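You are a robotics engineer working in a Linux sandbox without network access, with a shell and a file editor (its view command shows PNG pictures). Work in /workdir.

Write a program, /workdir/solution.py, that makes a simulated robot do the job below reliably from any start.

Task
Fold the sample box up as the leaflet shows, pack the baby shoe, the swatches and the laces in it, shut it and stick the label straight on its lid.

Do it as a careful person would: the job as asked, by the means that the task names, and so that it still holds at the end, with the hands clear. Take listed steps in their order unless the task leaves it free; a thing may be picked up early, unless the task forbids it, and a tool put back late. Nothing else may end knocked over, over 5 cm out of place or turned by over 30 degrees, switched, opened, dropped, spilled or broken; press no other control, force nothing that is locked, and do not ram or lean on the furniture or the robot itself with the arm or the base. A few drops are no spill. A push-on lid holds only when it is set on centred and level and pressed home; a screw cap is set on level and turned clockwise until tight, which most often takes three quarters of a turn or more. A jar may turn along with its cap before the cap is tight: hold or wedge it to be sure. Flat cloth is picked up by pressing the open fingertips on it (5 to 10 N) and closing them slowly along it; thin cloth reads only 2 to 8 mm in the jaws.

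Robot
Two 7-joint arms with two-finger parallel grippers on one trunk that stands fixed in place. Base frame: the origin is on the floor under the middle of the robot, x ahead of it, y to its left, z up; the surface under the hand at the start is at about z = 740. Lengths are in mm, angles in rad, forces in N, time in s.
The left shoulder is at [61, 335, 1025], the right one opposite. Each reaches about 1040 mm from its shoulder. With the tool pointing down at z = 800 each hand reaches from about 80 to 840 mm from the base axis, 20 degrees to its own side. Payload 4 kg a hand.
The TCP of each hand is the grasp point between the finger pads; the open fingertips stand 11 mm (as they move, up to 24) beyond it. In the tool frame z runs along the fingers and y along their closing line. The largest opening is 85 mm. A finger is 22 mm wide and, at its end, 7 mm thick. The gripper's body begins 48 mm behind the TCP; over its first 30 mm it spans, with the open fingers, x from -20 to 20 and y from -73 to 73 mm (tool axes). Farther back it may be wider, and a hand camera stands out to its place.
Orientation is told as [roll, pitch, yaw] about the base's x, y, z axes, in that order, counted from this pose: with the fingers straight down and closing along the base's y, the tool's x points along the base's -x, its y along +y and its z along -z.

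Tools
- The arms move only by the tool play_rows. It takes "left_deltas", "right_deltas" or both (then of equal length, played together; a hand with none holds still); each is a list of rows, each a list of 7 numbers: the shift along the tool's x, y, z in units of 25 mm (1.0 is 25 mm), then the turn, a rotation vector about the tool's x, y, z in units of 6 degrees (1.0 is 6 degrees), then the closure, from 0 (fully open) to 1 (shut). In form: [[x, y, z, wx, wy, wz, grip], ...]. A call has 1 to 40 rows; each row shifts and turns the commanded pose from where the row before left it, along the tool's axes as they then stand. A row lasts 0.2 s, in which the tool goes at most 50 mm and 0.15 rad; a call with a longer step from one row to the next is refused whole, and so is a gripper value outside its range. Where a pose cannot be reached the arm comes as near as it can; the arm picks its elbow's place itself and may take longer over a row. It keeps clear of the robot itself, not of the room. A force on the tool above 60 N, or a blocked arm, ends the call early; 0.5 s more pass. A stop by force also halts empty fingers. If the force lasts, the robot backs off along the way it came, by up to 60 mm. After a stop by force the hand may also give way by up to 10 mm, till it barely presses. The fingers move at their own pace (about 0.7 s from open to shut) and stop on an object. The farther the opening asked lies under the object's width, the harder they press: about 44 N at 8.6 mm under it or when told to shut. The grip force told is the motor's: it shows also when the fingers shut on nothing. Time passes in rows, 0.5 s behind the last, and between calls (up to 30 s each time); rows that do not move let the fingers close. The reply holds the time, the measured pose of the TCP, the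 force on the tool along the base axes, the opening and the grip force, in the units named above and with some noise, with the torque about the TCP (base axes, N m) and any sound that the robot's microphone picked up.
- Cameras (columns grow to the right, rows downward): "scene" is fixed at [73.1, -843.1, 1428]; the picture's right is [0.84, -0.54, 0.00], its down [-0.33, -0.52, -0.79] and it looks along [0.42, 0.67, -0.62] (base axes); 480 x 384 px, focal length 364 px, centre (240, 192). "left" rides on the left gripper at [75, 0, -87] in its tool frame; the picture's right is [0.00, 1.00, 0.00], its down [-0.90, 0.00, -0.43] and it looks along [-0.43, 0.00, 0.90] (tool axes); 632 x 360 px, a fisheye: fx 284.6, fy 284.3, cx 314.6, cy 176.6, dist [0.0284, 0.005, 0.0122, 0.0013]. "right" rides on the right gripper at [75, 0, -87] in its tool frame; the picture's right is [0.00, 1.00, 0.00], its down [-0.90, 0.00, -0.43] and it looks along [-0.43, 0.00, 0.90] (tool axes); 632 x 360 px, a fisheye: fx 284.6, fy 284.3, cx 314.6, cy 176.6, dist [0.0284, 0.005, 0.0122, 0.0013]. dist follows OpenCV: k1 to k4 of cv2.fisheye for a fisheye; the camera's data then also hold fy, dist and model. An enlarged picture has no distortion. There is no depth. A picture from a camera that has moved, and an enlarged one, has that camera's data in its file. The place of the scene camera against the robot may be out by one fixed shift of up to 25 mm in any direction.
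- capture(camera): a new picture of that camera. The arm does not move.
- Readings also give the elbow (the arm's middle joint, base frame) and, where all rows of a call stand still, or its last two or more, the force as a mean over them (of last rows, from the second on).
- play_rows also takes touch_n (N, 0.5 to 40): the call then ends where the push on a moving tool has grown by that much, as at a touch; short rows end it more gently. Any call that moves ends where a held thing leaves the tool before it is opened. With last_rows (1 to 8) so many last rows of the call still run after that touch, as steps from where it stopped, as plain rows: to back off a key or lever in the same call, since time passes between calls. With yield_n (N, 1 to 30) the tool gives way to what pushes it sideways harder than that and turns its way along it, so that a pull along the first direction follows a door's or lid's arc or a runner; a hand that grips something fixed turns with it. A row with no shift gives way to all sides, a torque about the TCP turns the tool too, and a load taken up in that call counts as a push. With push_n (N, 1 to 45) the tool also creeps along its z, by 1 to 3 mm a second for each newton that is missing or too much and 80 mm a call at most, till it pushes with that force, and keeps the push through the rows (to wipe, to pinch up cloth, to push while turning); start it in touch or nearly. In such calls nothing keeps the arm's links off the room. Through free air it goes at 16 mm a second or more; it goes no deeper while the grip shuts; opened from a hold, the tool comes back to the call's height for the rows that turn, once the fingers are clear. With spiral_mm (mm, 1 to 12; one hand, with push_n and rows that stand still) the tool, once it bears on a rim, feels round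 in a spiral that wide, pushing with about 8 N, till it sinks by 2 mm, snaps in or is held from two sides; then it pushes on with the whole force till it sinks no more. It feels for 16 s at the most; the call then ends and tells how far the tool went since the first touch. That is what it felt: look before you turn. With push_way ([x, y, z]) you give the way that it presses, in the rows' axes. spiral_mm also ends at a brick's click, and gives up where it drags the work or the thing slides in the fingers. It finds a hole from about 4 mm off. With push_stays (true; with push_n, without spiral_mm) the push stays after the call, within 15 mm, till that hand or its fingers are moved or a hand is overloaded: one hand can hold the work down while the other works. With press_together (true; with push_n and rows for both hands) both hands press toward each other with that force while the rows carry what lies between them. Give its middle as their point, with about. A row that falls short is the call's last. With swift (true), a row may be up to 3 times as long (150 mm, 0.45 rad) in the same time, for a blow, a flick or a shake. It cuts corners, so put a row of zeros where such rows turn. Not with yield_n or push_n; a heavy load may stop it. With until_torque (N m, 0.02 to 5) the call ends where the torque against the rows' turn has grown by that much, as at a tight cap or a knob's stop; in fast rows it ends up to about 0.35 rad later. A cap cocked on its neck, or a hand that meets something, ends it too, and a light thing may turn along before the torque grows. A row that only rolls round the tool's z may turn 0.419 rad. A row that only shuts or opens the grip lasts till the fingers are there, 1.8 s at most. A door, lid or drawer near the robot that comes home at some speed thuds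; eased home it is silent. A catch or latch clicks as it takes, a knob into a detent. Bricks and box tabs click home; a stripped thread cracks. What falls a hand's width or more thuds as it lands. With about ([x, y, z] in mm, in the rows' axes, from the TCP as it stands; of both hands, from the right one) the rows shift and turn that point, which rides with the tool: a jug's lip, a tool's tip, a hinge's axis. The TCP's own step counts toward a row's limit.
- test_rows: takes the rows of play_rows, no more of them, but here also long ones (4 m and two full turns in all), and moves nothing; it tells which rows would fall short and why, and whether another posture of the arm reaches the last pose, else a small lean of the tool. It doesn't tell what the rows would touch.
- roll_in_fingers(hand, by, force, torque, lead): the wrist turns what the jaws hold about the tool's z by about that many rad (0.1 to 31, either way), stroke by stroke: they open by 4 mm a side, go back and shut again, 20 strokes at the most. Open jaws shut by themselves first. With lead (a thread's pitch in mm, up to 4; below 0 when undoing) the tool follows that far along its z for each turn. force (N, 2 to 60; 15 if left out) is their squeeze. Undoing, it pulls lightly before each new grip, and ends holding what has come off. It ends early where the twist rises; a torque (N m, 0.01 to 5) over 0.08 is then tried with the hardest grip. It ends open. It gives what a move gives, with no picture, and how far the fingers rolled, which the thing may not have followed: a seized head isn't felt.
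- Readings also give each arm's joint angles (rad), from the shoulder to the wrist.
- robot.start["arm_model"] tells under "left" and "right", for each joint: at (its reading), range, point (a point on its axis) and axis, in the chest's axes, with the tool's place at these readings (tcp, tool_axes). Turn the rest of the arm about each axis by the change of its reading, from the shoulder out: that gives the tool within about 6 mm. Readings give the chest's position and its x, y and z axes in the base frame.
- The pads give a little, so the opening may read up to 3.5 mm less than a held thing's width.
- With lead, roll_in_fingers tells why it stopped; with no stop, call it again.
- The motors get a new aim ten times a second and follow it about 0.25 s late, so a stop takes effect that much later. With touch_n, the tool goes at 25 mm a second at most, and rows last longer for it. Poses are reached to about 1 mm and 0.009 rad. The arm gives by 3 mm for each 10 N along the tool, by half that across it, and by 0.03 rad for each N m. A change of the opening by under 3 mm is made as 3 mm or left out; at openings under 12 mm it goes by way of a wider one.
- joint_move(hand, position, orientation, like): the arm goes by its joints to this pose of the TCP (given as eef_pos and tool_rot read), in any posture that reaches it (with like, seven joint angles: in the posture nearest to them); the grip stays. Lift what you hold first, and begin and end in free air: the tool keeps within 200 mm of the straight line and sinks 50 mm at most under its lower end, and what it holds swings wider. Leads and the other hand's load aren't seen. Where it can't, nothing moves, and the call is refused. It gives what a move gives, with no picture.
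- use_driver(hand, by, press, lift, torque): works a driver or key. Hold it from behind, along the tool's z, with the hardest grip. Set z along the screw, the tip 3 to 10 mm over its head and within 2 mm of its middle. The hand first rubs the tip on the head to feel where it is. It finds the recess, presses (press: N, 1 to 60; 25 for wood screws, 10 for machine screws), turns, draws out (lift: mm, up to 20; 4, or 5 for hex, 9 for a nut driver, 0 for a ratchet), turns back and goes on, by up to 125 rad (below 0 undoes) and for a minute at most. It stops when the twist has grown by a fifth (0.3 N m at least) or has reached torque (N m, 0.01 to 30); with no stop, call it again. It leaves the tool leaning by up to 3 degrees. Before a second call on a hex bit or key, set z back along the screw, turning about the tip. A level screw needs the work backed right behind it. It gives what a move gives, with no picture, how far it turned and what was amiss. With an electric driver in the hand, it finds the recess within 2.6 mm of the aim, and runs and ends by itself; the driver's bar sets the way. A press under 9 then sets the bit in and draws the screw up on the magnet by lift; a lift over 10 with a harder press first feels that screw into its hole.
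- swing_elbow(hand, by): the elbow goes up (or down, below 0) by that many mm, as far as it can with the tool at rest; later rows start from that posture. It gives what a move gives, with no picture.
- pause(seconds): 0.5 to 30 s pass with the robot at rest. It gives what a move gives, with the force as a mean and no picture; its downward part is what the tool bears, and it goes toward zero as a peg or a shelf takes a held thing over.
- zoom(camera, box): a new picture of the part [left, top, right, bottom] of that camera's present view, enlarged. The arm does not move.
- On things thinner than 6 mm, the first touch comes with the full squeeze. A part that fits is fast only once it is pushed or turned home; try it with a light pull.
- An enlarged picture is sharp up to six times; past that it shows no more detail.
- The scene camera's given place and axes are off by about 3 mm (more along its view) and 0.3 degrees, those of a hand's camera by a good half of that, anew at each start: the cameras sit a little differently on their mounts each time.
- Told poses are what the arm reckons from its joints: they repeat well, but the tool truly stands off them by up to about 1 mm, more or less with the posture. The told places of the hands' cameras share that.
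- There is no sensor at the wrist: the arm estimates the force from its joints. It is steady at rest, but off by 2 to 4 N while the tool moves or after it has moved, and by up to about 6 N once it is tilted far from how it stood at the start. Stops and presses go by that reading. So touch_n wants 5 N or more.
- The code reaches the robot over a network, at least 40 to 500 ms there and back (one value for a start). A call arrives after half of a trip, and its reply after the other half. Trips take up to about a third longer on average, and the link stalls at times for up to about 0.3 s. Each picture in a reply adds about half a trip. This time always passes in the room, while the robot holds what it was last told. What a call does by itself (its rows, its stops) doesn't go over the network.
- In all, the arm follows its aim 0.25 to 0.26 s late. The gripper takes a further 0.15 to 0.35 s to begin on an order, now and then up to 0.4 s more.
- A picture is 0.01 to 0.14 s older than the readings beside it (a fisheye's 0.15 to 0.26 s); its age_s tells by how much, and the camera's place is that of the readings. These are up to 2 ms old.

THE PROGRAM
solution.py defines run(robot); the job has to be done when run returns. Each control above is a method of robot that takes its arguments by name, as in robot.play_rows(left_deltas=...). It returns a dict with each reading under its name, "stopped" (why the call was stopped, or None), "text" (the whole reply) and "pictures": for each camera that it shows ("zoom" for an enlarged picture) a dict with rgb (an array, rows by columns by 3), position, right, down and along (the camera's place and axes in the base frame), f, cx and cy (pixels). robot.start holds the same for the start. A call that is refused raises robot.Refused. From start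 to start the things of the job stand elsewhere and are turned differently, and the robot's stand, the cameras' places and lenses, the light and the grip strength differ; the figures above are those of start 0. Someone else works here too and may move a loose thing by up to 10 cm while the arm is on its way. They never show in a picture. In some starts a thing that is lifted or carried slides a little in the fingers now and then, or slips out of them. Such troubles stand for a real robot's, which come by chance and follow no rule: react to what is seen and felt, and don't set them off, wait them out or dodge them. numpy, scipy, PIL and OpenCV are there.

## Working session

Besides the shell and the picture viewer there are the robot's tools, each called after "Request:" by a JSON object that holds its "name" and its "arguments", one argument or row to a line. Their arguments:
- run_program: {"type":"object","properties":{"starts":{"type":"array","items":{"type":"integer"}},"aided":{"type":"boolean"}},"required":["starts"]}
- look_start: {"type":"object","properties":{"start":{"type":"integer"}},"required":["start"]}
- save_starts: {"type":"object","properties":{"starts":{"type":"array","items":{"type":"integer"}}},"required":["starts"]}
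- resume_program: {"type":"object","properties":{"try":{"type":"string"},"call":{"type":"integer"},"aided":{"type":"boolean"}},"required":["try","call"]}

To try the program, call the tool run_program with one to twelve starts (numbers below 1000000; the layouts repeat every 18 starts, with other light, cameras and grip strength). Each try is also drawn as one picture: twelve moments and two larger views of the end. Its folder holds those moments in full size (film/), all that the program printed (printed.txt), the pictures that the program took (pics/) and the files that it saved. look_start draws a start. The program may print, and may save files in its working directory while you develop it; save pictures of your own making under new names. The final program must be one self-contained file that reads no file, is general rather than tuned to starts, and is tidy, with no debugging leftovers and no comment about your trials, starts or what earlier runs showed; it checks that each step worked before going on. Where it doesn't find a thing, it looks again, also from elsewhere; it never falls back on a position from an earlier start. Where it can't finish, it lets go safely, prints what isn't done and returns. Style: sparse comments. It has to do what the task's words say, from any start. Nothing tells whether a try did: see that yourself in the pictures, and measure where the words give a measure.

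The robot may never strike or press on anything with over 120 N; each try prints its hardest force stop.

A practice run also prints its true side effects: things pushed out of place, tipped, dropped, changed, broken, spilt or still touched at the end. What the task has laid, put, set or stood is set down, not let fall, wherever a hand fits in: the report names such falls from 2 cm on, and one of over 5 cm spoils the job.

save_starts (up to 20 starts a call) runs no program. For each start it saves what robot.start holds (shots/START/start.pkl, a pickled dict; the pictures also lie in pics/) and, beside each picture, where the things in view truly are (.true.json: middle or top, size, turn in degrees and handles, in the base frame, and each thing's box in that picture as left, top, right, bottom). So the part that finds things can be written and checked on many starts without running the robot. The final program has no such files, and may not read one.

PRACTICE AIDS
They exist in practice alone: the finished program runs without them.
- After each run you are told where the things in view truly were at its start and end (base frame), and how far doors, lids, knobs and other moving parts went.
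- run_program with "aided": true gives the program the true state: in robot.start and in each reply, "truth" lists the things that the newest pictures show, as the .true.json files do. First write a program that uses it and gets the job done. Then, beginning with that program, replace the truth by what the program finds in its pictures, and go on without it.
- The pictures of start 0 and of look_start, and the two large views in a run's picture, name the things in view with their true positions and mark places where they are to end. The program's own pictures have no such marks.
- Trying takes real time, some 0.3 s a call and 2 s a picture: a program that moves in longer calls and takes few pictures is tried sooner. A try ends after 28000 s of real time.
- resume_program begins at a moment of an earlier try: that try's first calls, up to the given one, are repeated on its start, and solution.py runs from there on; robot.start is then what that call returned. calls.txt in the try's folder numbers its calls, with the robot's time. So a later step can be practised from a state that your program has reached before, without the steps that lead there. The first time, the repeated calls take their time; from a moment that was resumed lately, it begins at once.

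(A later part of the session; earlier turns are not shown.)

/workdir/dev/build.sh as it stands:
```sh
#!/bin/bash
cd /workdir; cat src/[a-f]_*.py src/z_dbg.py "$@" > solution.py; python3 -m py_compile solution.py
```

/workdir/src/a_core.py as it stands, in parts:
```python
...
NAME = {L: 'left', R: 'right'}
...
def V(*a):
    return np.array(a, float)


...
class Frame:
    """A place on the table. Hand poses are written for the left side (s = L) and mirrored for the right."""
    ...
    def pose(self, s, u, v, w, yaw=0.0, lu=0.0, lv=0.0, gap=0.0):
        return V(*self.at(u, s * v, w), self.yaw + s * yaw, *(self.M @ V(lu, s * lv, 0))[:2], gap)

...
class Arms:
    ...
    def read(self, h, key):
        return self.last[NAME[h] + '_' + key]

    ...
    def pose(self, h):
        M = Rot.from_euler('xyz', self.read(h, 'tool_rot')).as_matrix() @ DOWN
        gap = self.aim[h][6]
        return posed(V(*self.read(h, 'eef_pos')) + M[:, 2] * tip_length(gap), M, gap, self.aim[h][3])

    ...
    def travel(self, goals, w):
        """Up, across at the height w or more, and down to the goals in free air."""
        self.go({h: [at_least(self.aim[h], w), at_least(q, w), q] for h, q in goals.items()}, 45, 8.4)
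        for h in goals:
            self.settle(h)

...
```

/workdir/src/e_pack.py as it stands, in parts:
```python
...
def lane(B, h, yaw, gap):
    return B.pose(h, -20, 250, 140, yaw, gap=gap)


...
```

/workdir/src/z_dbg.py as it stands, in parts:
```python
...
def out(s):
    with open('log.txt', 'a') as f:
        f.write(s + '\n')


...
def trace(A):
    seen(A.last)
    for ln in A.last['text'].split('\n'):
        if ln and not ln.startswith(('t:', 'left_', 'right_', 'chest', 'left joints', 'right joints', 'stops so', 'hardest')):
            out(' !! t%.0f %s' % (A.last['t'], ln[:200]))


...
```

View /workdir/runs/045_start6/film.png

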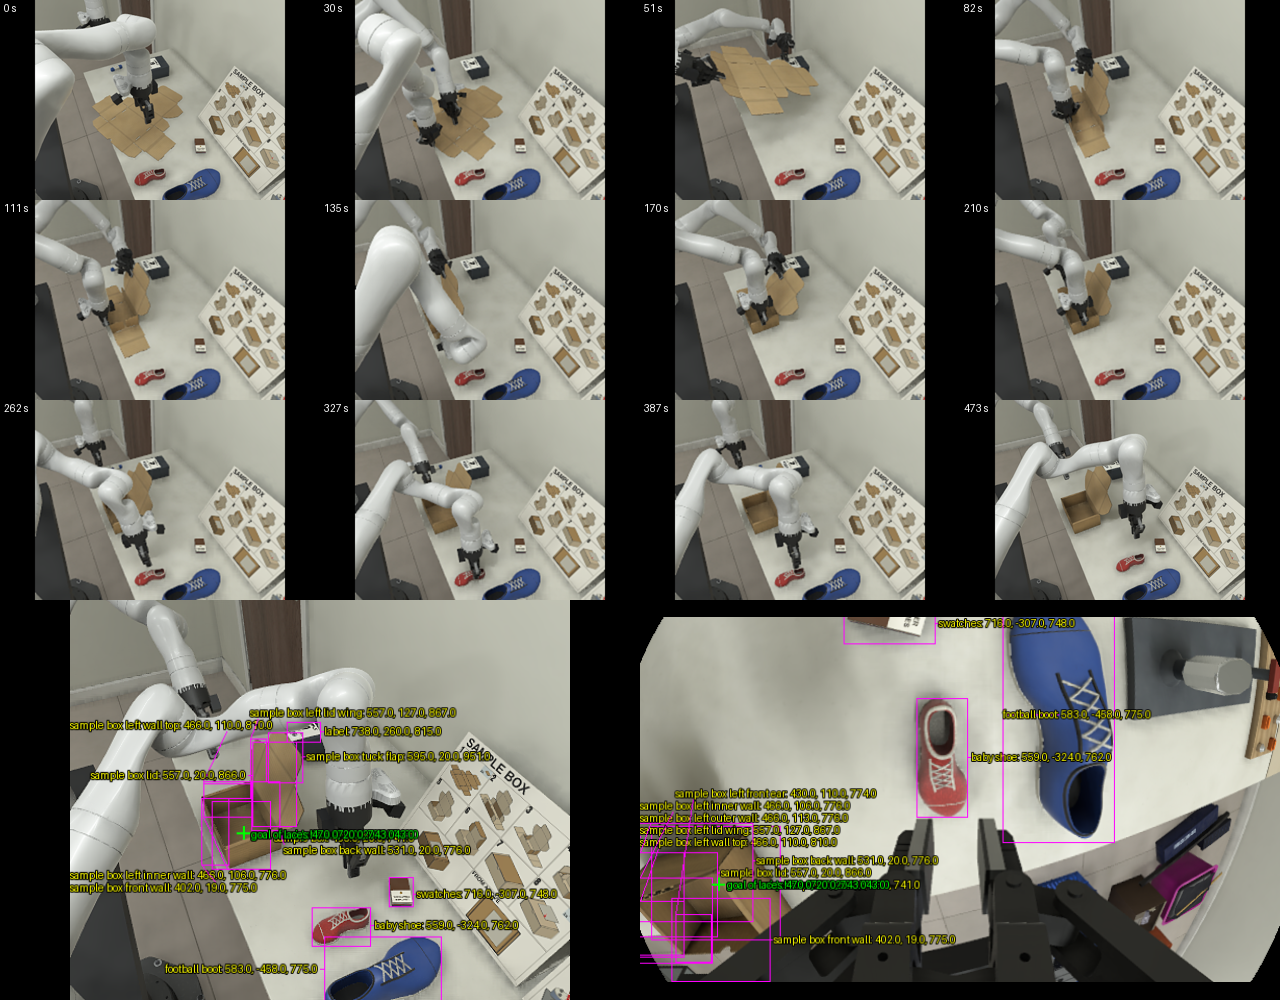

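```bash
cd /workdir; grep -B3 -A2 "out of reach" runs/045_start0/log.txt | cut -c1-220; cat > dev/x1.py <<'E'


def run(robot):
    A = Arms(robot); B = Frame(468, 20, 0)
    def J(tag):
        out('%s t%.0f ' % (tag, A.last['t']) + ' | '.join('%s y%d q%s e%s' % (NAME[h][0], A.aim[h][3], np.degrees(A.read(h, 'joint angles')).astype(int).tolist(), V(*A.read(h, 'elbow')).astype(int).tolist()) for h in NAME))
    def up():
        for h in NAME:
            A.last = robot.swing_elbow(hand=NAME[h], by=300); trace(A)
        J('up')
    J('start')
    for k in range(2):
        A.travel({h: V(500, h * 310, 1060, h * 270, 0, 0, 85) for h in NAME}, 290); J('outlook')
        A.travel({h: B.pose(h, -30, 165, 175, 0, gap=60) for h in NAME}, 140); J('find')
        if k: up()
        A.travel({h: V(481, h * 344, 900, h * 194, 0, -h * 10, 70) for h in NAME}, 140); J('pick')
        A.travel({h: lane(B, h, 270, 0) for h in NAME}, 140); J('lane')
        up()
        A.travel({h: lane(B, h, 270, 0) for h in NAME}, 140); J('lane')
E
dev/build.sh dev/x1.py
```

```text
box t580 box-1,-1,-0/0
   spot shape 0.7 0.76 (475.9,-140.8,7.3) T(474,-122,3)
   label (475.9,-140.8,7.3) (475.1,-121.1,3.3) T(477,-141,8)
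 !! t585 left hand out of reach, approached as far as the arm can: row 15 (row 15: joint 6, 7 at its end (1 is at the shoulder); short by 2.0 mm and 0.14 rad)
```

Request:
{"name": "run_program", "arguments": {
  "starts": [6],
  "aided": true
}}

```text
start 6: the program ran to its end; ended at 52 s after 16 calls; force stops 0; side effects: none; picture: runs/046_start6/film.png
truly, at the start (base frame, mm): sample box middle [490.0, -49.0, 741.0], turned -69.0 degrees; baby shoe middle [459.0, -343.0, 762.0], turned 76.0 degrees; sample box inside top [493.0, -48.0, 743.0], turned -69.0 degrees; swatches middle [716.0, -307.0, 748.0], turned 154.0 degrees; laces middle [569.0, 400.0, 749.0], turned 6.0 degrees; label middle [738.0, 260.0, 815.0], turned -95.0 degrees; sample box right front ear middle [443.0, -195.0, 741.0], turned to -0.0 degrees (shut 90.0, open 0.0); sample box right wall top middle [550.0, -203.0, 741.0], turned to 0.0 degrees (shut 90.0, open 0.0); sample box right inner wall middle [563.0, -237.0, 741.0], turned to 0.0 degrees (shut 90.0, open 0.0); sample box right outer wall middle [536.0, -168.0, 741.0], turned to 0.0 degrees (shut 90.0, open 0.0); sample box left inner wall middle [416.0, 138.0, 741.0], turned to 0.0 degrees (shut 90.0, open 0.0); sample box right back ear middle [623.0, -125.0, 741.0], turned to 0.0 degrees (shut 90.0, open 0.0); sample box front wall middle [399.0, -85.0, 741.0], turned to 0.0 degrees (shut 90.0, open 0.0); sample box left wall top middle [430.0, 104.0, 741.0], turned to 0.0 degrees (shut 90.0, open 0.0); sample box left back ear middle [537.0, 96.0, 741.0], turned to 0.0 degrees (shut 90.0, open 0.0); sample box left outer wall middle [443.0, 69.0, 741.0], turned to 0.0 degrees (shut 90.0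, open 0.0)
truly, at the end (base frame, mm): sample box middle [490.0, -49.0, 741.0], turned -69.0 degrees; baby shoe middle [459.0, -343.0, 762.0], turned 76.0 degrees; sample box inside top [493.0, -48.0, 743.0], turned -69.0 degrees; swatches middle [716.0, -307.0, 748.0], turned 154.0 degrees; laces middle [569.0, 400.0, 749.0], turned 6.0 degrees; label middle [738.0, 260.0, 815.0], turned -95.0 degrees; sample box right front ear middle [443.0, -195.0, 741.0], turned to -0.0 degrees (shut 90.0, open 0.0); sample box right wall top middle [550.0, -203.0, 741.0], turned to 0.0 degrees (shut 90.0, open 0.0); sample box right outer wall middle [536.0, -168.0, 741.0], turned to 0.0 degrees (shut 90.0, open 0.0); sample box right inner wall middle [563.0, -237.0, 741.0], turned to 0.0 degrees (shut 90.0, open 0.0); sample box left inner wall middle [416.0, 138.0, 741.0], turned to 0.0 degrees (shut 90.0, open 0.0); sample box front wall middle [399.0, -85.0, 741.0], turned to 0.0 degrees (shut 90.0, open 0.0); sample box left wall top middle [430.0, 104.0, 741.0], turned to 0.0 degrees (shut 90.0, open 0.0); sample box left back ear middle [537.0, 96.0, 741.0], turned to 0.0 degrees (shut 90.0, open 0.0); sample box left outer wall middle [443.0, 69.0, 741.0], turned to 0.0 degrees (shut 90.0, open 0.0); sample box right back ear middle [623.0, -125.0, 741.0], turned to 0.0 degrees (shut 90.0, open 0.0)
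truly, parts that move: sample box right front ear turns from 90 (shut) to 0 (open) degrees: -0 at the start, -0 to -0 on the way, -0 at the end; sample box right wall top turns from 90 (shut) to 0 (open) degrees: 0 at the start, 0 to 0 on the way, 0 at the end; sample box right inner wall turns from 90 (shut) to 0 (open) degrees: 0 at the start, 0 to 0 on the way, 0 at the end; sample box right outer wall turns from 90 (shut) to 0 (open) degrees: 0 at the start, 0 to 0 on the way, 0 at the end; sample box left inner wall turns from 90 (shut) to 0 (open) degrees: 0 at the start, 0 to 0 on the way, 0 at the end; sample box right back ear turns from 90 (shut) to 0 (open) degrees: 0 at the start, 0 to 0 on the way, 0 at the end; sample box front wall turns from 90 (shut) to 0 (open) degrees: 0 at the start, 0 to 0 on the way, 0 at the end; sample box left wall top turns from 90 (shut) to 0 (open) degrees: 0 at the start, 0 to 0 on the way, 0 at the end
```

```bash
cd /workdir; cat runs/046_start6/log.txt | cut -c1-220
```

```text
start t0 l y0 q[-8, 21, -28, 88, 10, 72, 158] e[210, 359, 1417] | r y0 q[-22, 32, -58, 88, 28, 75, 141] e[260, -423, 1383]
outlook t8 l y269 q[17, 18, 21, 80, -6, 82, -86] e[190, 295, 1424] | r y-269 q[1, 17, -1, 80, 0, 81, -92] e[188, -331, 1424]
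find t15 l y0 q[-4, 23, -34, 103, 15, 57, 143] e[226, 348, 1410] | r y0 q[-12, 35, -60, 99, 33, 65, 122] e[290, -390, 1371]
pick t21 l y193 q[18, 24, 18, 103, 3, 53, -17] e[229, 279, 1407] | r y-194 q[2, 24, -4, 102, 14, 55, -29] e[233, -328, 1407]
lane t24 l y270 q[32, 22, 31, 109, -15, 51, -83] e[204, 246, 1411] | r y-269 q[18, 21, 6, 107, -3, 50, -100] e[211, -284, 1415]
 !! t26 left hand out of reach, approached as far as the arm can: row 1
 !! t26 right hand out of reach, approached as far as the arm can: row 1
up t26 l y270 q[21, 21, 16, 109, -7, 50, -90] e[207, 279, 1416] | r y-269 q[18, 22, 6, 107, -3, 50, -100] e[211, -284, 1415]
lane t28 l y270 q[20, 21, 16, 109, -8, 49, -89] e[206, 281, 1415] | r y-269 q[19, 22, 6, 107, -3, 50, -100] e[211, -283, 1414]
outlook t30 l y270 q[16, 18, 19, 80, -6, 82, -86] e[191, 298, 1423] | r y-269 q[10, 17, 11, 80, -2, 82, -89] e[188, -311, 1425]
find t37 l y0 q[-6, 24, -37, 103, 18, 57, 141] e[233, 354, 1407] | r y0 q[-6, 30, -48, 99, 25, 61, 129] e[265, -360, 1391]
 !! t38 left hand out of reach, approached as far as the arm can: row 1
 !! t40 right hand out of reach, approached as far as the arm can: row 1
up t40 l y0 q[0, 22, -27, 103, 13, 56, 146] e[222, 335, 1412] | r y0 q[4, 25, -30, 99, 15, 58, 139] e[238, -322, 1406]
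pick t46 l y193 q[22, 24, 23, 103, 0, 53, -14] e[229, 266, 1405] | r y-193 q[21, 24, 22, 103, 1, 53, -15] e[227, -270, 1406]
lane t49 l y269 q[37, 24, 39, 110, -19, 52, -78] e[203, 227, 1407] | r y-269 q[40, 24, 35, 108, -17, 52, -86] e[200, -221, 1406]
 !! t50 left hand out of reach, approached as far as the arm can: row 1
 !! t51 right hand out of reach, approached as far as the arm can: row 1
up t51 l y269 q[30, 22, 29, 109, -14, 51, -83] e[205, 250, 1412] | r y-269 q[33, 23, 26, 108, -13, 51, -90] e[204, -241, 1410]
lane t52 l y269 q[30, 22, 29, 109, -14, 51, -83] e[206, 250, 1411] | r y-269 q[33, 23, 26, 108, -13, 51, -90] e[203, -240, 1410]
```

```bash
cd /workdir; ls; wc -l src/*.py; cat dev/build.sh; cat src/a_core.py
```

```text
__pycache__
dev
pics
runs
shots
solution.py
src
start0
tmp
  305 src/a_core.py
  246 src/b_see.py
  113 src/c_plan.py
  295 src/d_fold.py
  241 src/e_pack.py
  139 src/f_label.py
   65 src/z_dbg.py
 1404 total
#!/bin/bash
cd /workdir; cat src/[a-f]_*.py src/z_dbg.py "$@" > solution.py; python3 -m py_compile solution.py
"""Folds the sample box, packs the baby shoe, the swatches and the laces, shuts it and labels it.

Lengths are in mm, angles in degrees and forces in N. In the frame of the box, u points from the front wall to
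the lid's hinge, v to the left and w up from the table.
"""
import math
import re

import cv2
import numpy as np
from scipy.optimize import least_squares
from scipy.spatial.transform import Rotation as Rot

TABLE = 740.0
CARD = 2.8
LID = 68.6
L, R = 1, -1
NAME = {L: 'left', R: 'right'}
DOWN = np.diag([-1.0, 1.0, -1.0])


class Trouble(Exception):
    pass


# ---------------------------------------------------------------- geometry
def V(*a):
    return np.array(a, float)


def unit(v):
    return np.asarray(v, float) / np.linalg.norm(v)


def cs(deg):
    return V(math.cos(math.radians(deg)), math.sin(math.radians(deg)))


def turn(axis, deg):
    return cv2.Rodrigues(np.asarray(axis, float) * math.radians(deg))[0]


def rz(deg):
    return turn((0, 0, 1), deg)


def rotvec(M):
    return np.degrees(Rot.from_matrix(M).as_rotvec())


def wrap(deg, period=360.0):
    return (deg + period / 2) % period - period / 2


def span(a, b, step):
    """Even steps from a to b, without a."""
    return np.linspace(a, b, int(np.linalg.norm(b - a) / step) + 2)[1:]


def rect(u0, u1, v0, v1):
    return V((u0, v0), (u1, v0), (u1, v1), (u0, v1))


def mirrored(half):
    return V(*[(u, -v) for u, v in half], *half[::-1])


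# A hand pose is [x, y, z, yaw, lean_x, lean_y, gap]: the point between the fingertips, the turn about the tool's
# axis, the way the wrist leans from the vertical, and the opening.
def tcp(q):
    M = tool_axes(q)
    return q[:3] - M[:, 2] * tip_length(q[6]), M


def tip_length(gap):
    return float(np.interp(gap, [0, 21, 42, 64, 85], [23.8, 23.5, 21.6, 17.6, 10.8]))


def tool_axes(q):
    return turn((-q[5], q[4], 0), 1) @ rz(q[3]) @ DOWN


def posed(tip, M, gap, near):
    """The hand pose with the tool axes M, its yaw counted nearest to `near`."""
    up = -M[:, 2]
    side = np.hypot(*up[:2])
    lean = up[:2] / max(side, 1e-9) * math.degrees(math.atan2(side, up[2]))
    flat = turn((-lean[1], lean[0], 0), -1) @ M @ DOWN
    return V(*tip, near + wrap(math.degrees(math.atan2(flat[1, 0], flat[0, 0])) - near), *lean, gap)


def shifted(q, d=(0, 0, 0), gap=None):
    q = q.copy()
    q[:3] += d
    if gap is not None:
        q[6] = gap
    return q


def raised(q, dz, gap=None):
    return shifted(q, (0, 0, dz), gap)


def at_least(q, w):
    return raised(q, max(0, TABLE + w - q[2]))


def backed(q, d, gap=None):
    return shifted(q, -tool_axes(q)[:, 2] * d, gap)


def wrist(h, q):
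    """The way from the shoulder to the wrist."""
    return backed(q, 333)[:3] - (60, h * 332, 1025)


def reach(h, q):
    return np.linalg.norm(wrist(h, q))


class Frame:
    """A place on the table. Hand poses are written for the left side (s = L) and mirrored for the right."""

    def __init__(self, x, y, yaw):
        self.o, self.yaw, self.M = V(x, y, TABLE), yaw, rz(yaw)

    def at(self, *p):
        return self.o + self.M @ V(*p)

    def local(self, p):
        return (np.asarray(p) - self.o) @ self.M

    def moved(self, du, dv, yaw=0.0):
        return Frame(*self.at(du, dv, 0)[:2], self.yaw + yaw)

    def toward(self, F, share):
        return Frame(*(self.o + (F.o - self.o) * share)[:2], self.yaw + (F.yaw - self.yaw) * share)

    def near(self, F, mm, deg, period=360.0):
        return np.linalg.norm(F.o - self.o) < mm and abs(wrap(F.yaw - self.yaw, period)) < deg

    def tilted(self, lift, pitch):
        """The same frame lifted, with its far end raised about the front crease."""
        F = self.moved(0, 0)
        F.M = self.M @ turn((0, -1, 0), pitch)
        F.o = self.at(-64, 0, lift) + F.M @ V(64, 0, 0)
        return F

    def pose(self, s, u, v, w, yaw=0.0, lu=0.0, lv=0.0, gap=0.0):
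        return V(*self.at(u, s * v, w), self.yaw + s * yaw, *(self.M @ V(lu, s * lv, 0))[:2], gap)

    def grip(self, s, tip, up, camera, gap, yaw):
        """The hand pose with the wrist toward `up` and the camera on the side `camera`."""
        m = V(1, s, 1)
        z, x = -self.M @ (unit(up) * m), self.M @ (unit(camera) * m)
        return posed(self.at(*(tip * m)), np.column_stack([x, np.cross(z, x), z]), gap, self.yaw + s * yaw)


def aside(h, yaw, gap=0.0):
    """A waiting pose at the hand's own side."""
    return Frame(0, 0, 0).pose(h, 505, 330, 220, yaw, 0, 45, gap)


# ---------------------------------------------------------------- arms
class Arms:
    def __init__(self, robot):
        self.robot, self.last = robot, robot.start
        self.mount = dict.fromkeys(NAME, np.zeros(6))
        self.clicks = 0
        self.aim = {}
        for h in NAME:
            roll = math.degrees(self.read(h, 'joint angles')[6])
            self.aim[h] = V(0, 0, 0, h * (150 - roll), 0, 0, self.width(h) if self.width(h) > 4 else 0)
            self.settle(h)

    def read(self, h, key):
        return self.last[NAME[h] + '_' + key]

    def force(self, h):
        return V(*self.read(h, 'wrist_force'))

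    def width(self, h):
        return min(85.0, self.read(h, 'gripper_width'))

    def holds(self, h):
        return self.aim[h][6] == 0 and self.width(h) > 1.5

    def pose(self, h):
        M = Rot.from_euler('xyz', self.read(h, 'tool_rot')).as_matrix() @ DOWN
        gap = self.aim[h][6]
        return posed(V(*self.read(h, 'eef_pos')) + M[:, 2] * tip_length(gap), M, gap, self.aim[h][3])

    def settle(self, h):
        self.aim[h] = self.pose(h)

    @staticmethod
    def steps(a, b, speed, spin):
        n = 1
        while True:
            ends = [tcp(a + (b - a) * i / n) for i in range(n + 1)]
            need = max(max(np.linalg.norm(q - p) / speed, np.linalg.norm(rotvec(M.T @ N)) / spin)
                       for (p, M), (q, N) in zip(ends, ends[1:]))
            if need <= 1.001 and abs(b[3] - a[3]) < 90 * n:
                return n
            n = max(n + 1, math.ceil(n * need - 0.01))

    def rows(self, h, way, counts):
        """Each row with the pose at which it ends."""
        q, out = self.aim[h], []
        p, M = tcp(q)
        for goal, n in zip(way, counts):
            for i in range(1, n + 1):
                mid = q + (goal - q) * i / n
                p1, M1 = tcp(mid)
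                row = [*(p1 - p) @ M / 25, *rotvec(M.T @ M1) / 6, 1 - goal[6] / 85]
                out.append(([float(x) for x in row], mid))
                p, M = p1, M1
            q = goal
        return out

    def go(self, ways, speed=40.0, spin=8.0, wait=0, abreast=False, **options):
        """Moves the hands through their poses at `speed` mm and `spin` degrees a row; False after a touch or a loss."""
        counts = {h: [self.steps(a, b, speed, spin) for a, b in zip([self.aim[h], *way], way)] for h, way in ways.items()}
        if abreast:
            counts = dict.fromkeys(ways, np.max(list(counts.values()), 0))
        rows = {h: self.rows(h, way, counts[h]) for h, way in ways.items()}
        n = max(map(len, rows.values())) + wait
        for r in rows.values():
            r += [([0.0] * 6 + r[-1][0][6:], r[-1][1])] * (n - len(r))
        for i in range(0, n, 40):
            self.last = self.robot.play_rows(**{NAME[h] + '_deltas': [x[0] for x in r[i:i + 40]] for h, r in rows.items()}, **options)
            self.clicks += ' '.join(re.findall('heard:.*', self.last['text'])).count('click')
            trace(self)
            if self.last['stopped']:
                return self.recover(rows, i, options)
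            for h, r in rows.items():
                self.aim[h] = r[min(n, i + 40) - 1][1]
                if NAME[h] + ' hand out of reach' in self.last['text']:
                    self.settle(h)
        return True

    def recover(self, rows, first, options):
        """Takes up the poses after a stop, and goes on where nothing was hit or lost."""
        why = self.last['stopped']
        row = re.search(r'row (\d+)', why)
        done = first + (int(row.group(1)) - 1 if row else 0)
        rest = {h: [self.aim[h]] for h in NAME}
        for h, r in rows.items():
            rest[h] = [x[1] for x in r[done:]]
            self.aim[h] = shifted(self.aim[h], gap=85 * (1 - r[done][0][6]))
            self.aim[h][3] = r[done][1][3]
        for h in NAME:
            self.settle(h)
        if 'left the tool' in why:
            h = L if 'left hand' in why else R
            if self.aim[h][6] == 0 and not self.holds(h):
                return False
            for h, r in rows.items():
                rest[h] = [shifted(q, gap=85 * (1 - x[0][6])) for q, x in zip(rest[h], r[done:])]
            return self.go(rest, 46, 8.5, **options)
        if 'as was asked' in why:
            return False
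        raise Trouble(why)

    def move(self, h, *way, **options):
        return self.go({h: way}, **options)

    def travel(self, goals, w):
        """Up, across at the height w or more, and down to the goals in free air."""
        self.go({h: [at_least(self.aim[h], w), at_least(q, w), q] for h, q in goals.items()}, 45, 8.4)
        for h in goals:
            self.settle(h)

    def open(self, h, gap):
        self.move(h, shifted(self.aim[h], gap=gap), wait=2)

    def shut(self, h, q):
        self.move(h, shifted(q, gap=0), wait=3)
        return self.holds(h)

    def bear(self, h, n):
        """Lowers or lifts the hand till it bears down with the force n."""
        for _ in range(3):
            more = n - self.force(h)[2]
            if abs(more) < 3:
                break
            self.move(h, raised(self.aim[h], -np.clip(0.5 * more, -10, 8)), speed=5)

    def press(self, h, q, n, sideways=(0, 0, 0)):
        self.move(h, q, pushing(h, q, V(*sideways) + (0, 0, -n)), speed=7)

    def pause(self, seconds):
        self.last = self.robot.pause(seconds=seconds)

    def look(self, *hands):
        self.pause(0.5)
        return [View(seen(self.robot.capture(camera=NAME[h]))['pictures'][NAME[h]], h, self.mount[h]) for h in hands]


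def pushing(h, q, force):
    """The aim at which the springy arm holds its fingertip at q with that force."""
    r, z = V(q[0] - 60, q[1] - h * 330, 0) / 1000, V(0, 0, 1)
    side = np.cross(z, r)
    give = np.diag([0.7, 0.7, 0.3 + 1.05 * r @ r]) + 0.9 * np.outer(side, side) + 0.48 * (np.outer(r, z) + np.outer(z, r))
    return shifted(q, give @ np.asarray(force, float))
```

```bash
cd /workdir; cat src/b_see.py
```

```text
# ---------------------------------------------------------------- seeing
def ramp(x, a, b):
    return np.clip((x - a) / (b - a), 0, 1).astype(np.float32)


class View:
    """A hand camera's picture, balanced against the grey of the room, with a soft mask for each colour."""

    def __init__(self, pic, hand, mount=np.zeros(6)):
        self.hand = hand
        self.told = {k: np.array(v) if isinstance(v, (list, tuple)) else v for k, v in pic.items() if k != 'rgb'}
        self.remount(mount)
        rgb = cv2.GaussianBlur(np.asarray(pic['rgb'], np.float32), (0, 0), 0.6) + 4
        hi, lo = rgb.max(2), rgb.min(2)
        grey = (hi - lo < 0.22 * hi) & (hi > np.percentile(hi, 45))
        r, g, b = (rgb / (np.median(rgb[grey], 0) if grey.sum() > 500 else hi.mean())).transpose(2, 0, 1)
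        warm, rosy = np.log(r / b), np.log(r / g)
        self.warm, self.light = warm.astype(np.float32), g.astype(np.float32)
        lit = ramp(g, 0.08, 0.14)
        self.mask = {
            'card': ramp(warm, 0.08, 0.32) * ramp(rosy - 0.55 * warm, 0.04, 0) * ramp(g, 0.15, 0.25),
            'pale': ramp(abs(warm), 0.32, 0.08) * ramp(g, 0.42, 0.58),
            'gold': ramp(warm, 0.05, 0.3),
            'red': ramp(rosy, 0.2, 0.4) * ramp(rosy - 0.76 * warm, -0.02, 0.04) * lit,
            'blue': ramp(-warm, 0.35, 0.6) * lit,
            'brown': ramp(warm, 0.12, 0.28) * ramp(rosy - 0.44 * warm, -0.02, 0.03) * ramp(rosy - 0.85 * warm, 0.03, -0.03) * ramp(g, 0.85, 0.7) * lit,
            'slate': ramp(-warm, 0.02, 0.1) * ramp(-warm, 0.6, 0.45) * ramp(g, 0.75, 0.6) * lit,
        }

    def remount(self, mount):
        """Corrects the camera's place by a shift (mm) and a turn (degrees) in its own axes."""
        axes = np.column_stack([self.told[k] for k in ('right', 'down', 'along')])
        self.at, self.axes = self.told['position'] + axes @ mount[:3], axes @ turn(mount[3:], 1)

    def pixel(self, P):
        c, (x, y, z) = self.told, np.moveaxis((np.asarray(P, float) - self.at) @ self.axes, -1, 0)
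        r = np.maximum(np.hypot(x, y), 1e-9)
        t = np.minimum(np.arctan2(r, z), 1.5)
        s = t * np.polyval([*c['dist'][::-1], 1], t * t) / r
        return np.stack([c['cx'] + c['f'] * x * s, c['cy'] + c['fy'] * y * s], -1)

    @staticmethod
    def sample(image, uv):
        uv = (uv - 0.5).astype(np.float32)
        return cv2.remap(image, uv[..., 0], uv[..., 1], cv2.INTER_LINEAR)

    def plan(self, image, F, w, cells, cell):
        """The image as it lies on the level w above the table, in a square round the frame F."""
        g = np.arange(-cells, cells + 1) * cell
        return self.sample(image, self.pixel(F.o + np.dstack(np.broadcast_arrays(g[:, None], g, w)) @ F.M.T))


def stencil(polygon, rim, yaw, cell, n):
    """Weights that average over a polygon, or over a rim that wide round it."""
    fine = np.zeros((4 * n, 4 * n), np.uint8)
    points = (polygon @ rz(yaw)[:2, :2].T)[:, ::-1] * 4 / cell + 2 * n - 0.5
    cv2.fillPoly(fine, [np.round(points * 16).astype(np.int32)], 255, shift=4)
    if rim:
        fine = 255 * ((cv2.distanceTransform(255 - fine, cv2.DIST_L2, 3) < 1 + 4 * rim / cell) & (fine == 0)).astype(np.uint8)
    k = cv2.resize(fine, (n, n), interpolation=cv2.INTER_AREA).astype(np.float32)
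    return k / k.sum()


def search(views, look, F, reach, yaws, cell, allowed=None):
    """Score and frame of the best fit within `reach` of F; a look lists patches (colour, level, polygon, rim, weight)."""
    half = math.ceil(max(np.linalg.norm(p[2], axis=1).max() + p[3] for p in look) / cell)
    m = round(reach / cell)
    plans = {key: np.max([v.plan(v.mask[key[0]], F, key[1], m + half, cell) for v in views], 0) for key in {p[:2] for p in look}}
    g = np.arange(-m, m + 1) * cell
    places = F.o[:2] + np.dstack(np.broadcast_arrays(g[:, None], g)) @ F.M[:2, :2].T
    barred = 0 if allowed is None else 9.0 * ~allowed(places)
    best = (-9, F)
    for yaw in yaws:
        score = -barred
        for key, plan in plans.items():
            k = sum(p[4] * stencil(p[2], p[3], yaw, cell, 2 * half + 1) for p in look if p[:2] == key)
            score = score + cv2.matchTemplate(plan, k.astype(np.float32), cv2.TM_CCORR)
        i = np.unravel_index(score.argmax(), score.shape)
        if score[i] > best[0]:
            best = (float(score[i]), Frame(*places[i], wrap(F.yaw + yaw)))
    return best


def edge_marks(view, F, shape, reach):
    """Where the edges of a shape show: points of the model, and their normals and places in the picture."""
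    edges, inner, outer = shape
    P, T = [], []
    eye = F.local(view.at)[:2]
    for a, b, low, high in edges:
        t = unit(b - a)
        for d in np.arange(3, np.linalg.norm(b - a) - 2.9, 4.0):
            P.append(V(*(a + t * d), low if (eye - a) @ V(t[1], -t[0]) > 0 else high))
            T.append(V(*t, 0))
    P, T = np.array(P), np.array(T)
    world = F.o + P @ F.M.T
    uv = view.pixel(world)
    along = view.pixel(world + T @ F.M.T) - uv
    out = view.pixel(world + np.cross(T, (0, 0, 1)) @ F.M.T) - uv
    normal = along[:, ::-1] * (1, -1) / np.maximum(np.linalg.norm(along, axis=1), 1e-9)[:, None]
    scale = (normal * out).sum(1)
    normal *= np.sign(scale)[:, None]
    steps = np.arange(-30, 30.1, 0.5)
    line = uv[:, None] + normal[:, None] * steps[:, None]
    inside, outside = (view.sample(view.mask[name], line) for name in (inner, outer))
    k = np.r_[np.ones(6), np.zeros(9)][None].astype(np.float32) / 6
    fit = np.minimum(cv2.filter2D(inside, -1, k), cv2.filter2D(outside, -1, k[:, ::-1]))
    drop = cv2.filter2D(inside - outside, -1, V([1, 1, 1, 0, -1, -1, -1]) / 6)
    worth = (fit > 0.6) * drop * (abs(steps) < np.clip(reach * abs(scale), 2, 24)[:, None])
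    i = np.clip(worth.argmax(1), 6, len(steps) - 7)
    good = (worth.max(1) > 0.2) & (abs(scale) > 0.25)
    rows, near = np.arange(len(i))[:, None], i[:, None] + np.arange(-5, 6)
    signal = view.sample(view.warm if 'card' in (inner, outer) else view.light, line)[rows, near]
    slope = np.maximum(np.gradient(signal, axis=1) * np.sign(signal[:, -1:] - signal[:, :1]), 0) ** 2 + 1e-9
    shift = (slope * steps[near]).sum(1) / slope.sum(1) - 0.3 * (inner == 'card')
    return P[good], normal[good], (uv + normal * shift[:, None])[good]


def misfit(view, F, marks):
    P, normal, uv = marks
    return ((view.pixel(F.o + P @ F.M.T) - uv) * normal).sum(1)


def fit_edges(views, F, shape, reach=10.0):
    """The frame near F whose edges lie on those seen, and how unsure it is at the worst (mm or degrees)."""
    for r in (reach, max(reach / 3, 3), 2):
        marks = [edge_marks(v, F, shape, r) for v in views]
        errors = lambda d: np.concatenate([misfit(v, F.moved(*d), m) for v, m in zip(views, marks)] + [d * (0.02, 0.02, 0.04)])
        fit = least_squares(errors, np.zeros(3), loss='cauchy', f_scale=max(0.6, r / 5))
        F = F.moved(*fit.x)
    return F, 2 * np.sqrt(np.diag(np.linalg.inv(fit.jac.T @ fit.jac + 1e-6 * np.eye(3))).max())


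def fit_mounts(views, F):
    """How each camera sits on its hand, from views of the flat blank at F."""
    spread = np.r_[([1.7] * 3 + [0.17] * 3 + [1.0] * 3) * 2, 50, 50, 20, [0.3] * 3 * len(views)]
    x = np.zeros(len(spread))

    def place(x):
        for i, v in enumerate(views):
            own = x[:9] if v.hand == L else x[9:18]
            v.remount(own[:6])
            v.at = v.at + own[6:] + x[21 + 3 * i:24 + 3 * i]
        return F.moved(*x[18:21])

    def errors(x):
        G = place(x)
        return np.concatenate([0.6 * soft * np.arctan(misfit(v, G, m) / soft) for v, m in zip(views, marks)] + [x / spread])

    for reach, soft in ((10, 3), (4, 1.3), (2, 1)):
        G = place(x)
        marks = [edge_marks(v, G, FLAT, reach) for v in views]
        x = least_squares(errors, x, max_nfev=12).x
    return {L: x[:6], R: x[9:15]}


def table_edge(views, limit):
    """The x of the table's near edge: the last step from dark to light short of `limit`."""
    rise = []
    for v in views:
        light, card = (v.plan(image, Frame(300, 0, 0), 0, 100, 4)[50:150] for image in (v.light, v.mask['card']))
        step = np.log(np.maximum(light[2:], 0.05) / np.maximum(light[:-2], 0.05))
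        rise.append(np.clip(step, 0, 0.3) * (light[2:] > 0.6) * (card[2:] + card[:-2] < 0.5))
    x = 104 + 4 * np.arange(98)
    strength = np.sort(rise, 0)[-2:].min(0).mean(1) * (x < limit)
    return float(x[strength > 0.6 * strength.max()].max() if strength.max() > 0.08 else limit)


def sides(polygon, low, high, keep=lambda u, v: True):
    """Those edges of an upright prism whose middles `keep` lets through."""
    return [(a, b, low, high) for a, b in zip(polygon, np.roll(polygon, -1, 0)) if keep(*(a + b) / 2)]


def blob(colour, w, polygon, rim, weight=1.0):
    return [(colour, w, polygon, 0, weight), (colour, w, polygon, rim, -weight)]


BLANK = mirrored([(-131.5, 12), (-131, 86), (-127.5, 97), (-126.5, 124), (-113, 148.5), (-72, 148.5), (-65, 147), (-64, 160),
                  (-60, 164), (-57.5, 232), (-48, 235), (-26, 235), (-20, 232.8), (20, 232.8), (26, 235), (48, 235), (57.5, 232),
                  (60, 164), (64, 160), (65, 147), (72, 148.5), (113, 148.5), (126.5, 124), (128, 94), (134, 86), (142, 103),
                  (162, 124), (186, 140), (228, 140), (247, 85), (258, 76), (298, 76), (311, 69), (316.5, 56)])
SHOE = mirrored([(-62, 6), (-55, 15), (-42, 19), (-15, 18), (10, 21), (30, 25), (46, 20), (57, 10), (61, 3)])
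OUTLINE = {'baby shoe': SHOE, 'swatches': rect(-33, 33, -21, 21), 'laces': rect(-38, 38, -12, 12), 'boot': 2.04 * SHOE,
           'label': rect(-46, 96, -60, 60), 'leaflet': rect(-64, 270, -230, 230)}
HEIGHT = {'baby shoe': 44, 'swatches': 17, 'laces': 18, 'boot': 70, 'label': 75, 'leaflet': 0}

# A shape is its edges, the colour inside and the colour outside.
FRONT = sides(rect(-65.4, 0, -88, 88), 0, 69, lambda u, v: u < -60)
FLAT = (sides(BLANK, 0, CARD), 'card', 'pale')
FLAP = {s: (sides(BLANK, 0, CARD, lambda u, v: s * v > 161) + FRONT, 'card', 'pale') for s in NAME}
TRAY = (sides(rect(-62, 30, -94.7, 94.7), 0, 70, lambda u, v: abs(v) > 90) + FRONT, 'card', 'pale')
SHUT = (sides(rect(-65.4, 65.4, -94.7, 94.7), 0, 70), 'card', 'pale')
ON_FEEDER = (sides(rect(-12, 46, -50, 50), 75, 75, lambda u, v: u > 0), 'pale', 'slate')
ON_LID = (sides(rect(-46, 46, -50, 50), LID, LID), 'pale', 'card')
LAID = (sides(rect(-46, 46, -50, 50), LID + 1, LID + 1, lambda u, v: u > v), 'pale', 'card')

# For each thing: its look, the turns that it may have, the grid of the search and the least score.
LOOKS = {
    'baby shoe': (blob('red', 20, SHOE, 10, 1.5) + [('red', 30, rect(-50, -25, -7, 7), 0, -0.2)], range(0, 360, 10), 4, 0.42),
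    'swatches': (blob('brown', 17, rect(-33, 2.5, -21, 21), 7, 0.8) + blob('gold', 17, rect(6.5, 11.5, -2.5, 2.5), 3, 0.3)
                 + [('pale', 17, rect(4, 33, -21, 21), 0, 0.2), ('red', 17, OUTLINE['swatches'], 0, -1),
                    ('card', 17, rect(-33, 2.5, -21, 21), 0, -0.5)], range(0, 360, 10), 3, 0.55),
    'laces': ([('blue', 12, rect(16, 37, -10, 10), 0, 0.5), ('blue', 12, rect(-37, -16, -10, 10), 0, 0.5),
               ('blue', 12, rect(-13, 13, -9, 9), 0, -0.6), ('blue', 12, rect(-37, 37, -11, 11), 7, -1.2)], range(0, 180, 10), 3, 0.5),
    'boot': (blob('blue', 25, OUTLINE['boot'], 15, 1.3), range(0, 360, 15), 8, 0.5),
    'label': ([('slate', 75, rect(46, 94, -58, 58), 0, 0.5), ('slate', 75, rect(-14, 46, 50, 58), 0, 0.15),
               ('slate', 75, rect(-14, 46, -58, -50), 0, 0.15), ('slate', 75, rect(-46, 46, -50, 50), 0, -0.6),
               ('pale', 75, rect(-46, 46, -50, 50), 0, 0.25), ('slate', 75, OUTLINE['label'], 20, -0.3)], range(-66, 67, 6), 4, 0.55),
}


def spot(views, name, near=None, allowed=None):
    """The frame of a thing, near a place or anywhere on the table; None where no view shows it."""
    look, yaws, cell, least = LOOKS[name]
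    F, radius = (Frame(520, 0, 0), 600) if near is None else (Frame(*near.o[:2], 0), 130)
    (score, F), view = max(((search([v], look, F, radius, yaws, cell, allowed), v) for v in views), key=lambda r: r[0][0])
    score, F = search([view], look, F, 8, [a + b for a in range(-10, 11, 2) for b in (0, 180)[:1 + (max(yaws) > 180)]], 1)
    note('spot', name, score, F)
    return F if score > least else None


def spot_blank(views):
    score, F = search(views, blob('card', 2, BLANK, 25), Frame(450, 0, 0), 280, range(-60, 61, 3), 5)
    note('spot', 'blank', score, F)
    return fit_edges(views, F, FLAT, 14)[0] if score > 0.45 else None


def spot_shape(view, F, shape, radius=110, least=0.4):
    """The frame near F at which a view shows the edges of a shape, or None."""
    eye, look = F.local(view.at)[:2], []
    edges = [e for e in shape[0] if np.linalg.norm(e[1] - e[0]) > 15]
    whole = sum(np.linalg.norm(b - a) for a, b, _, _ in edges)
    for a, b, low, high in edges:
        out = unit(b - a)[::-1] * (1, -1)
        w, share = low if (eye - a) @ out > 0 else high, np.linalg.norm(b - a) / whole
        look += [(shape[1], w, V(a, b, b + k * 9 * out, a + k * 9 * out), 0, -k * share) for k in (-1, 1)]
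    score, F = search([view], look, F, radius, range(-18, 19, 3), 3)
    F, unsure = fit_edges([view], F, shape, 7)
    note('spot', 'shape %.1f' % unsure, score, F)
    return F if score > least and unsure < 4 else None


def share(view, colour, F, points):
    """How much of a colour a view shows at these points of a frame."""
    return float(view.sample(view.mask[colour], view.pixel(F.o + np.array(points, float) @ F.M.T)[None]).mean())
```

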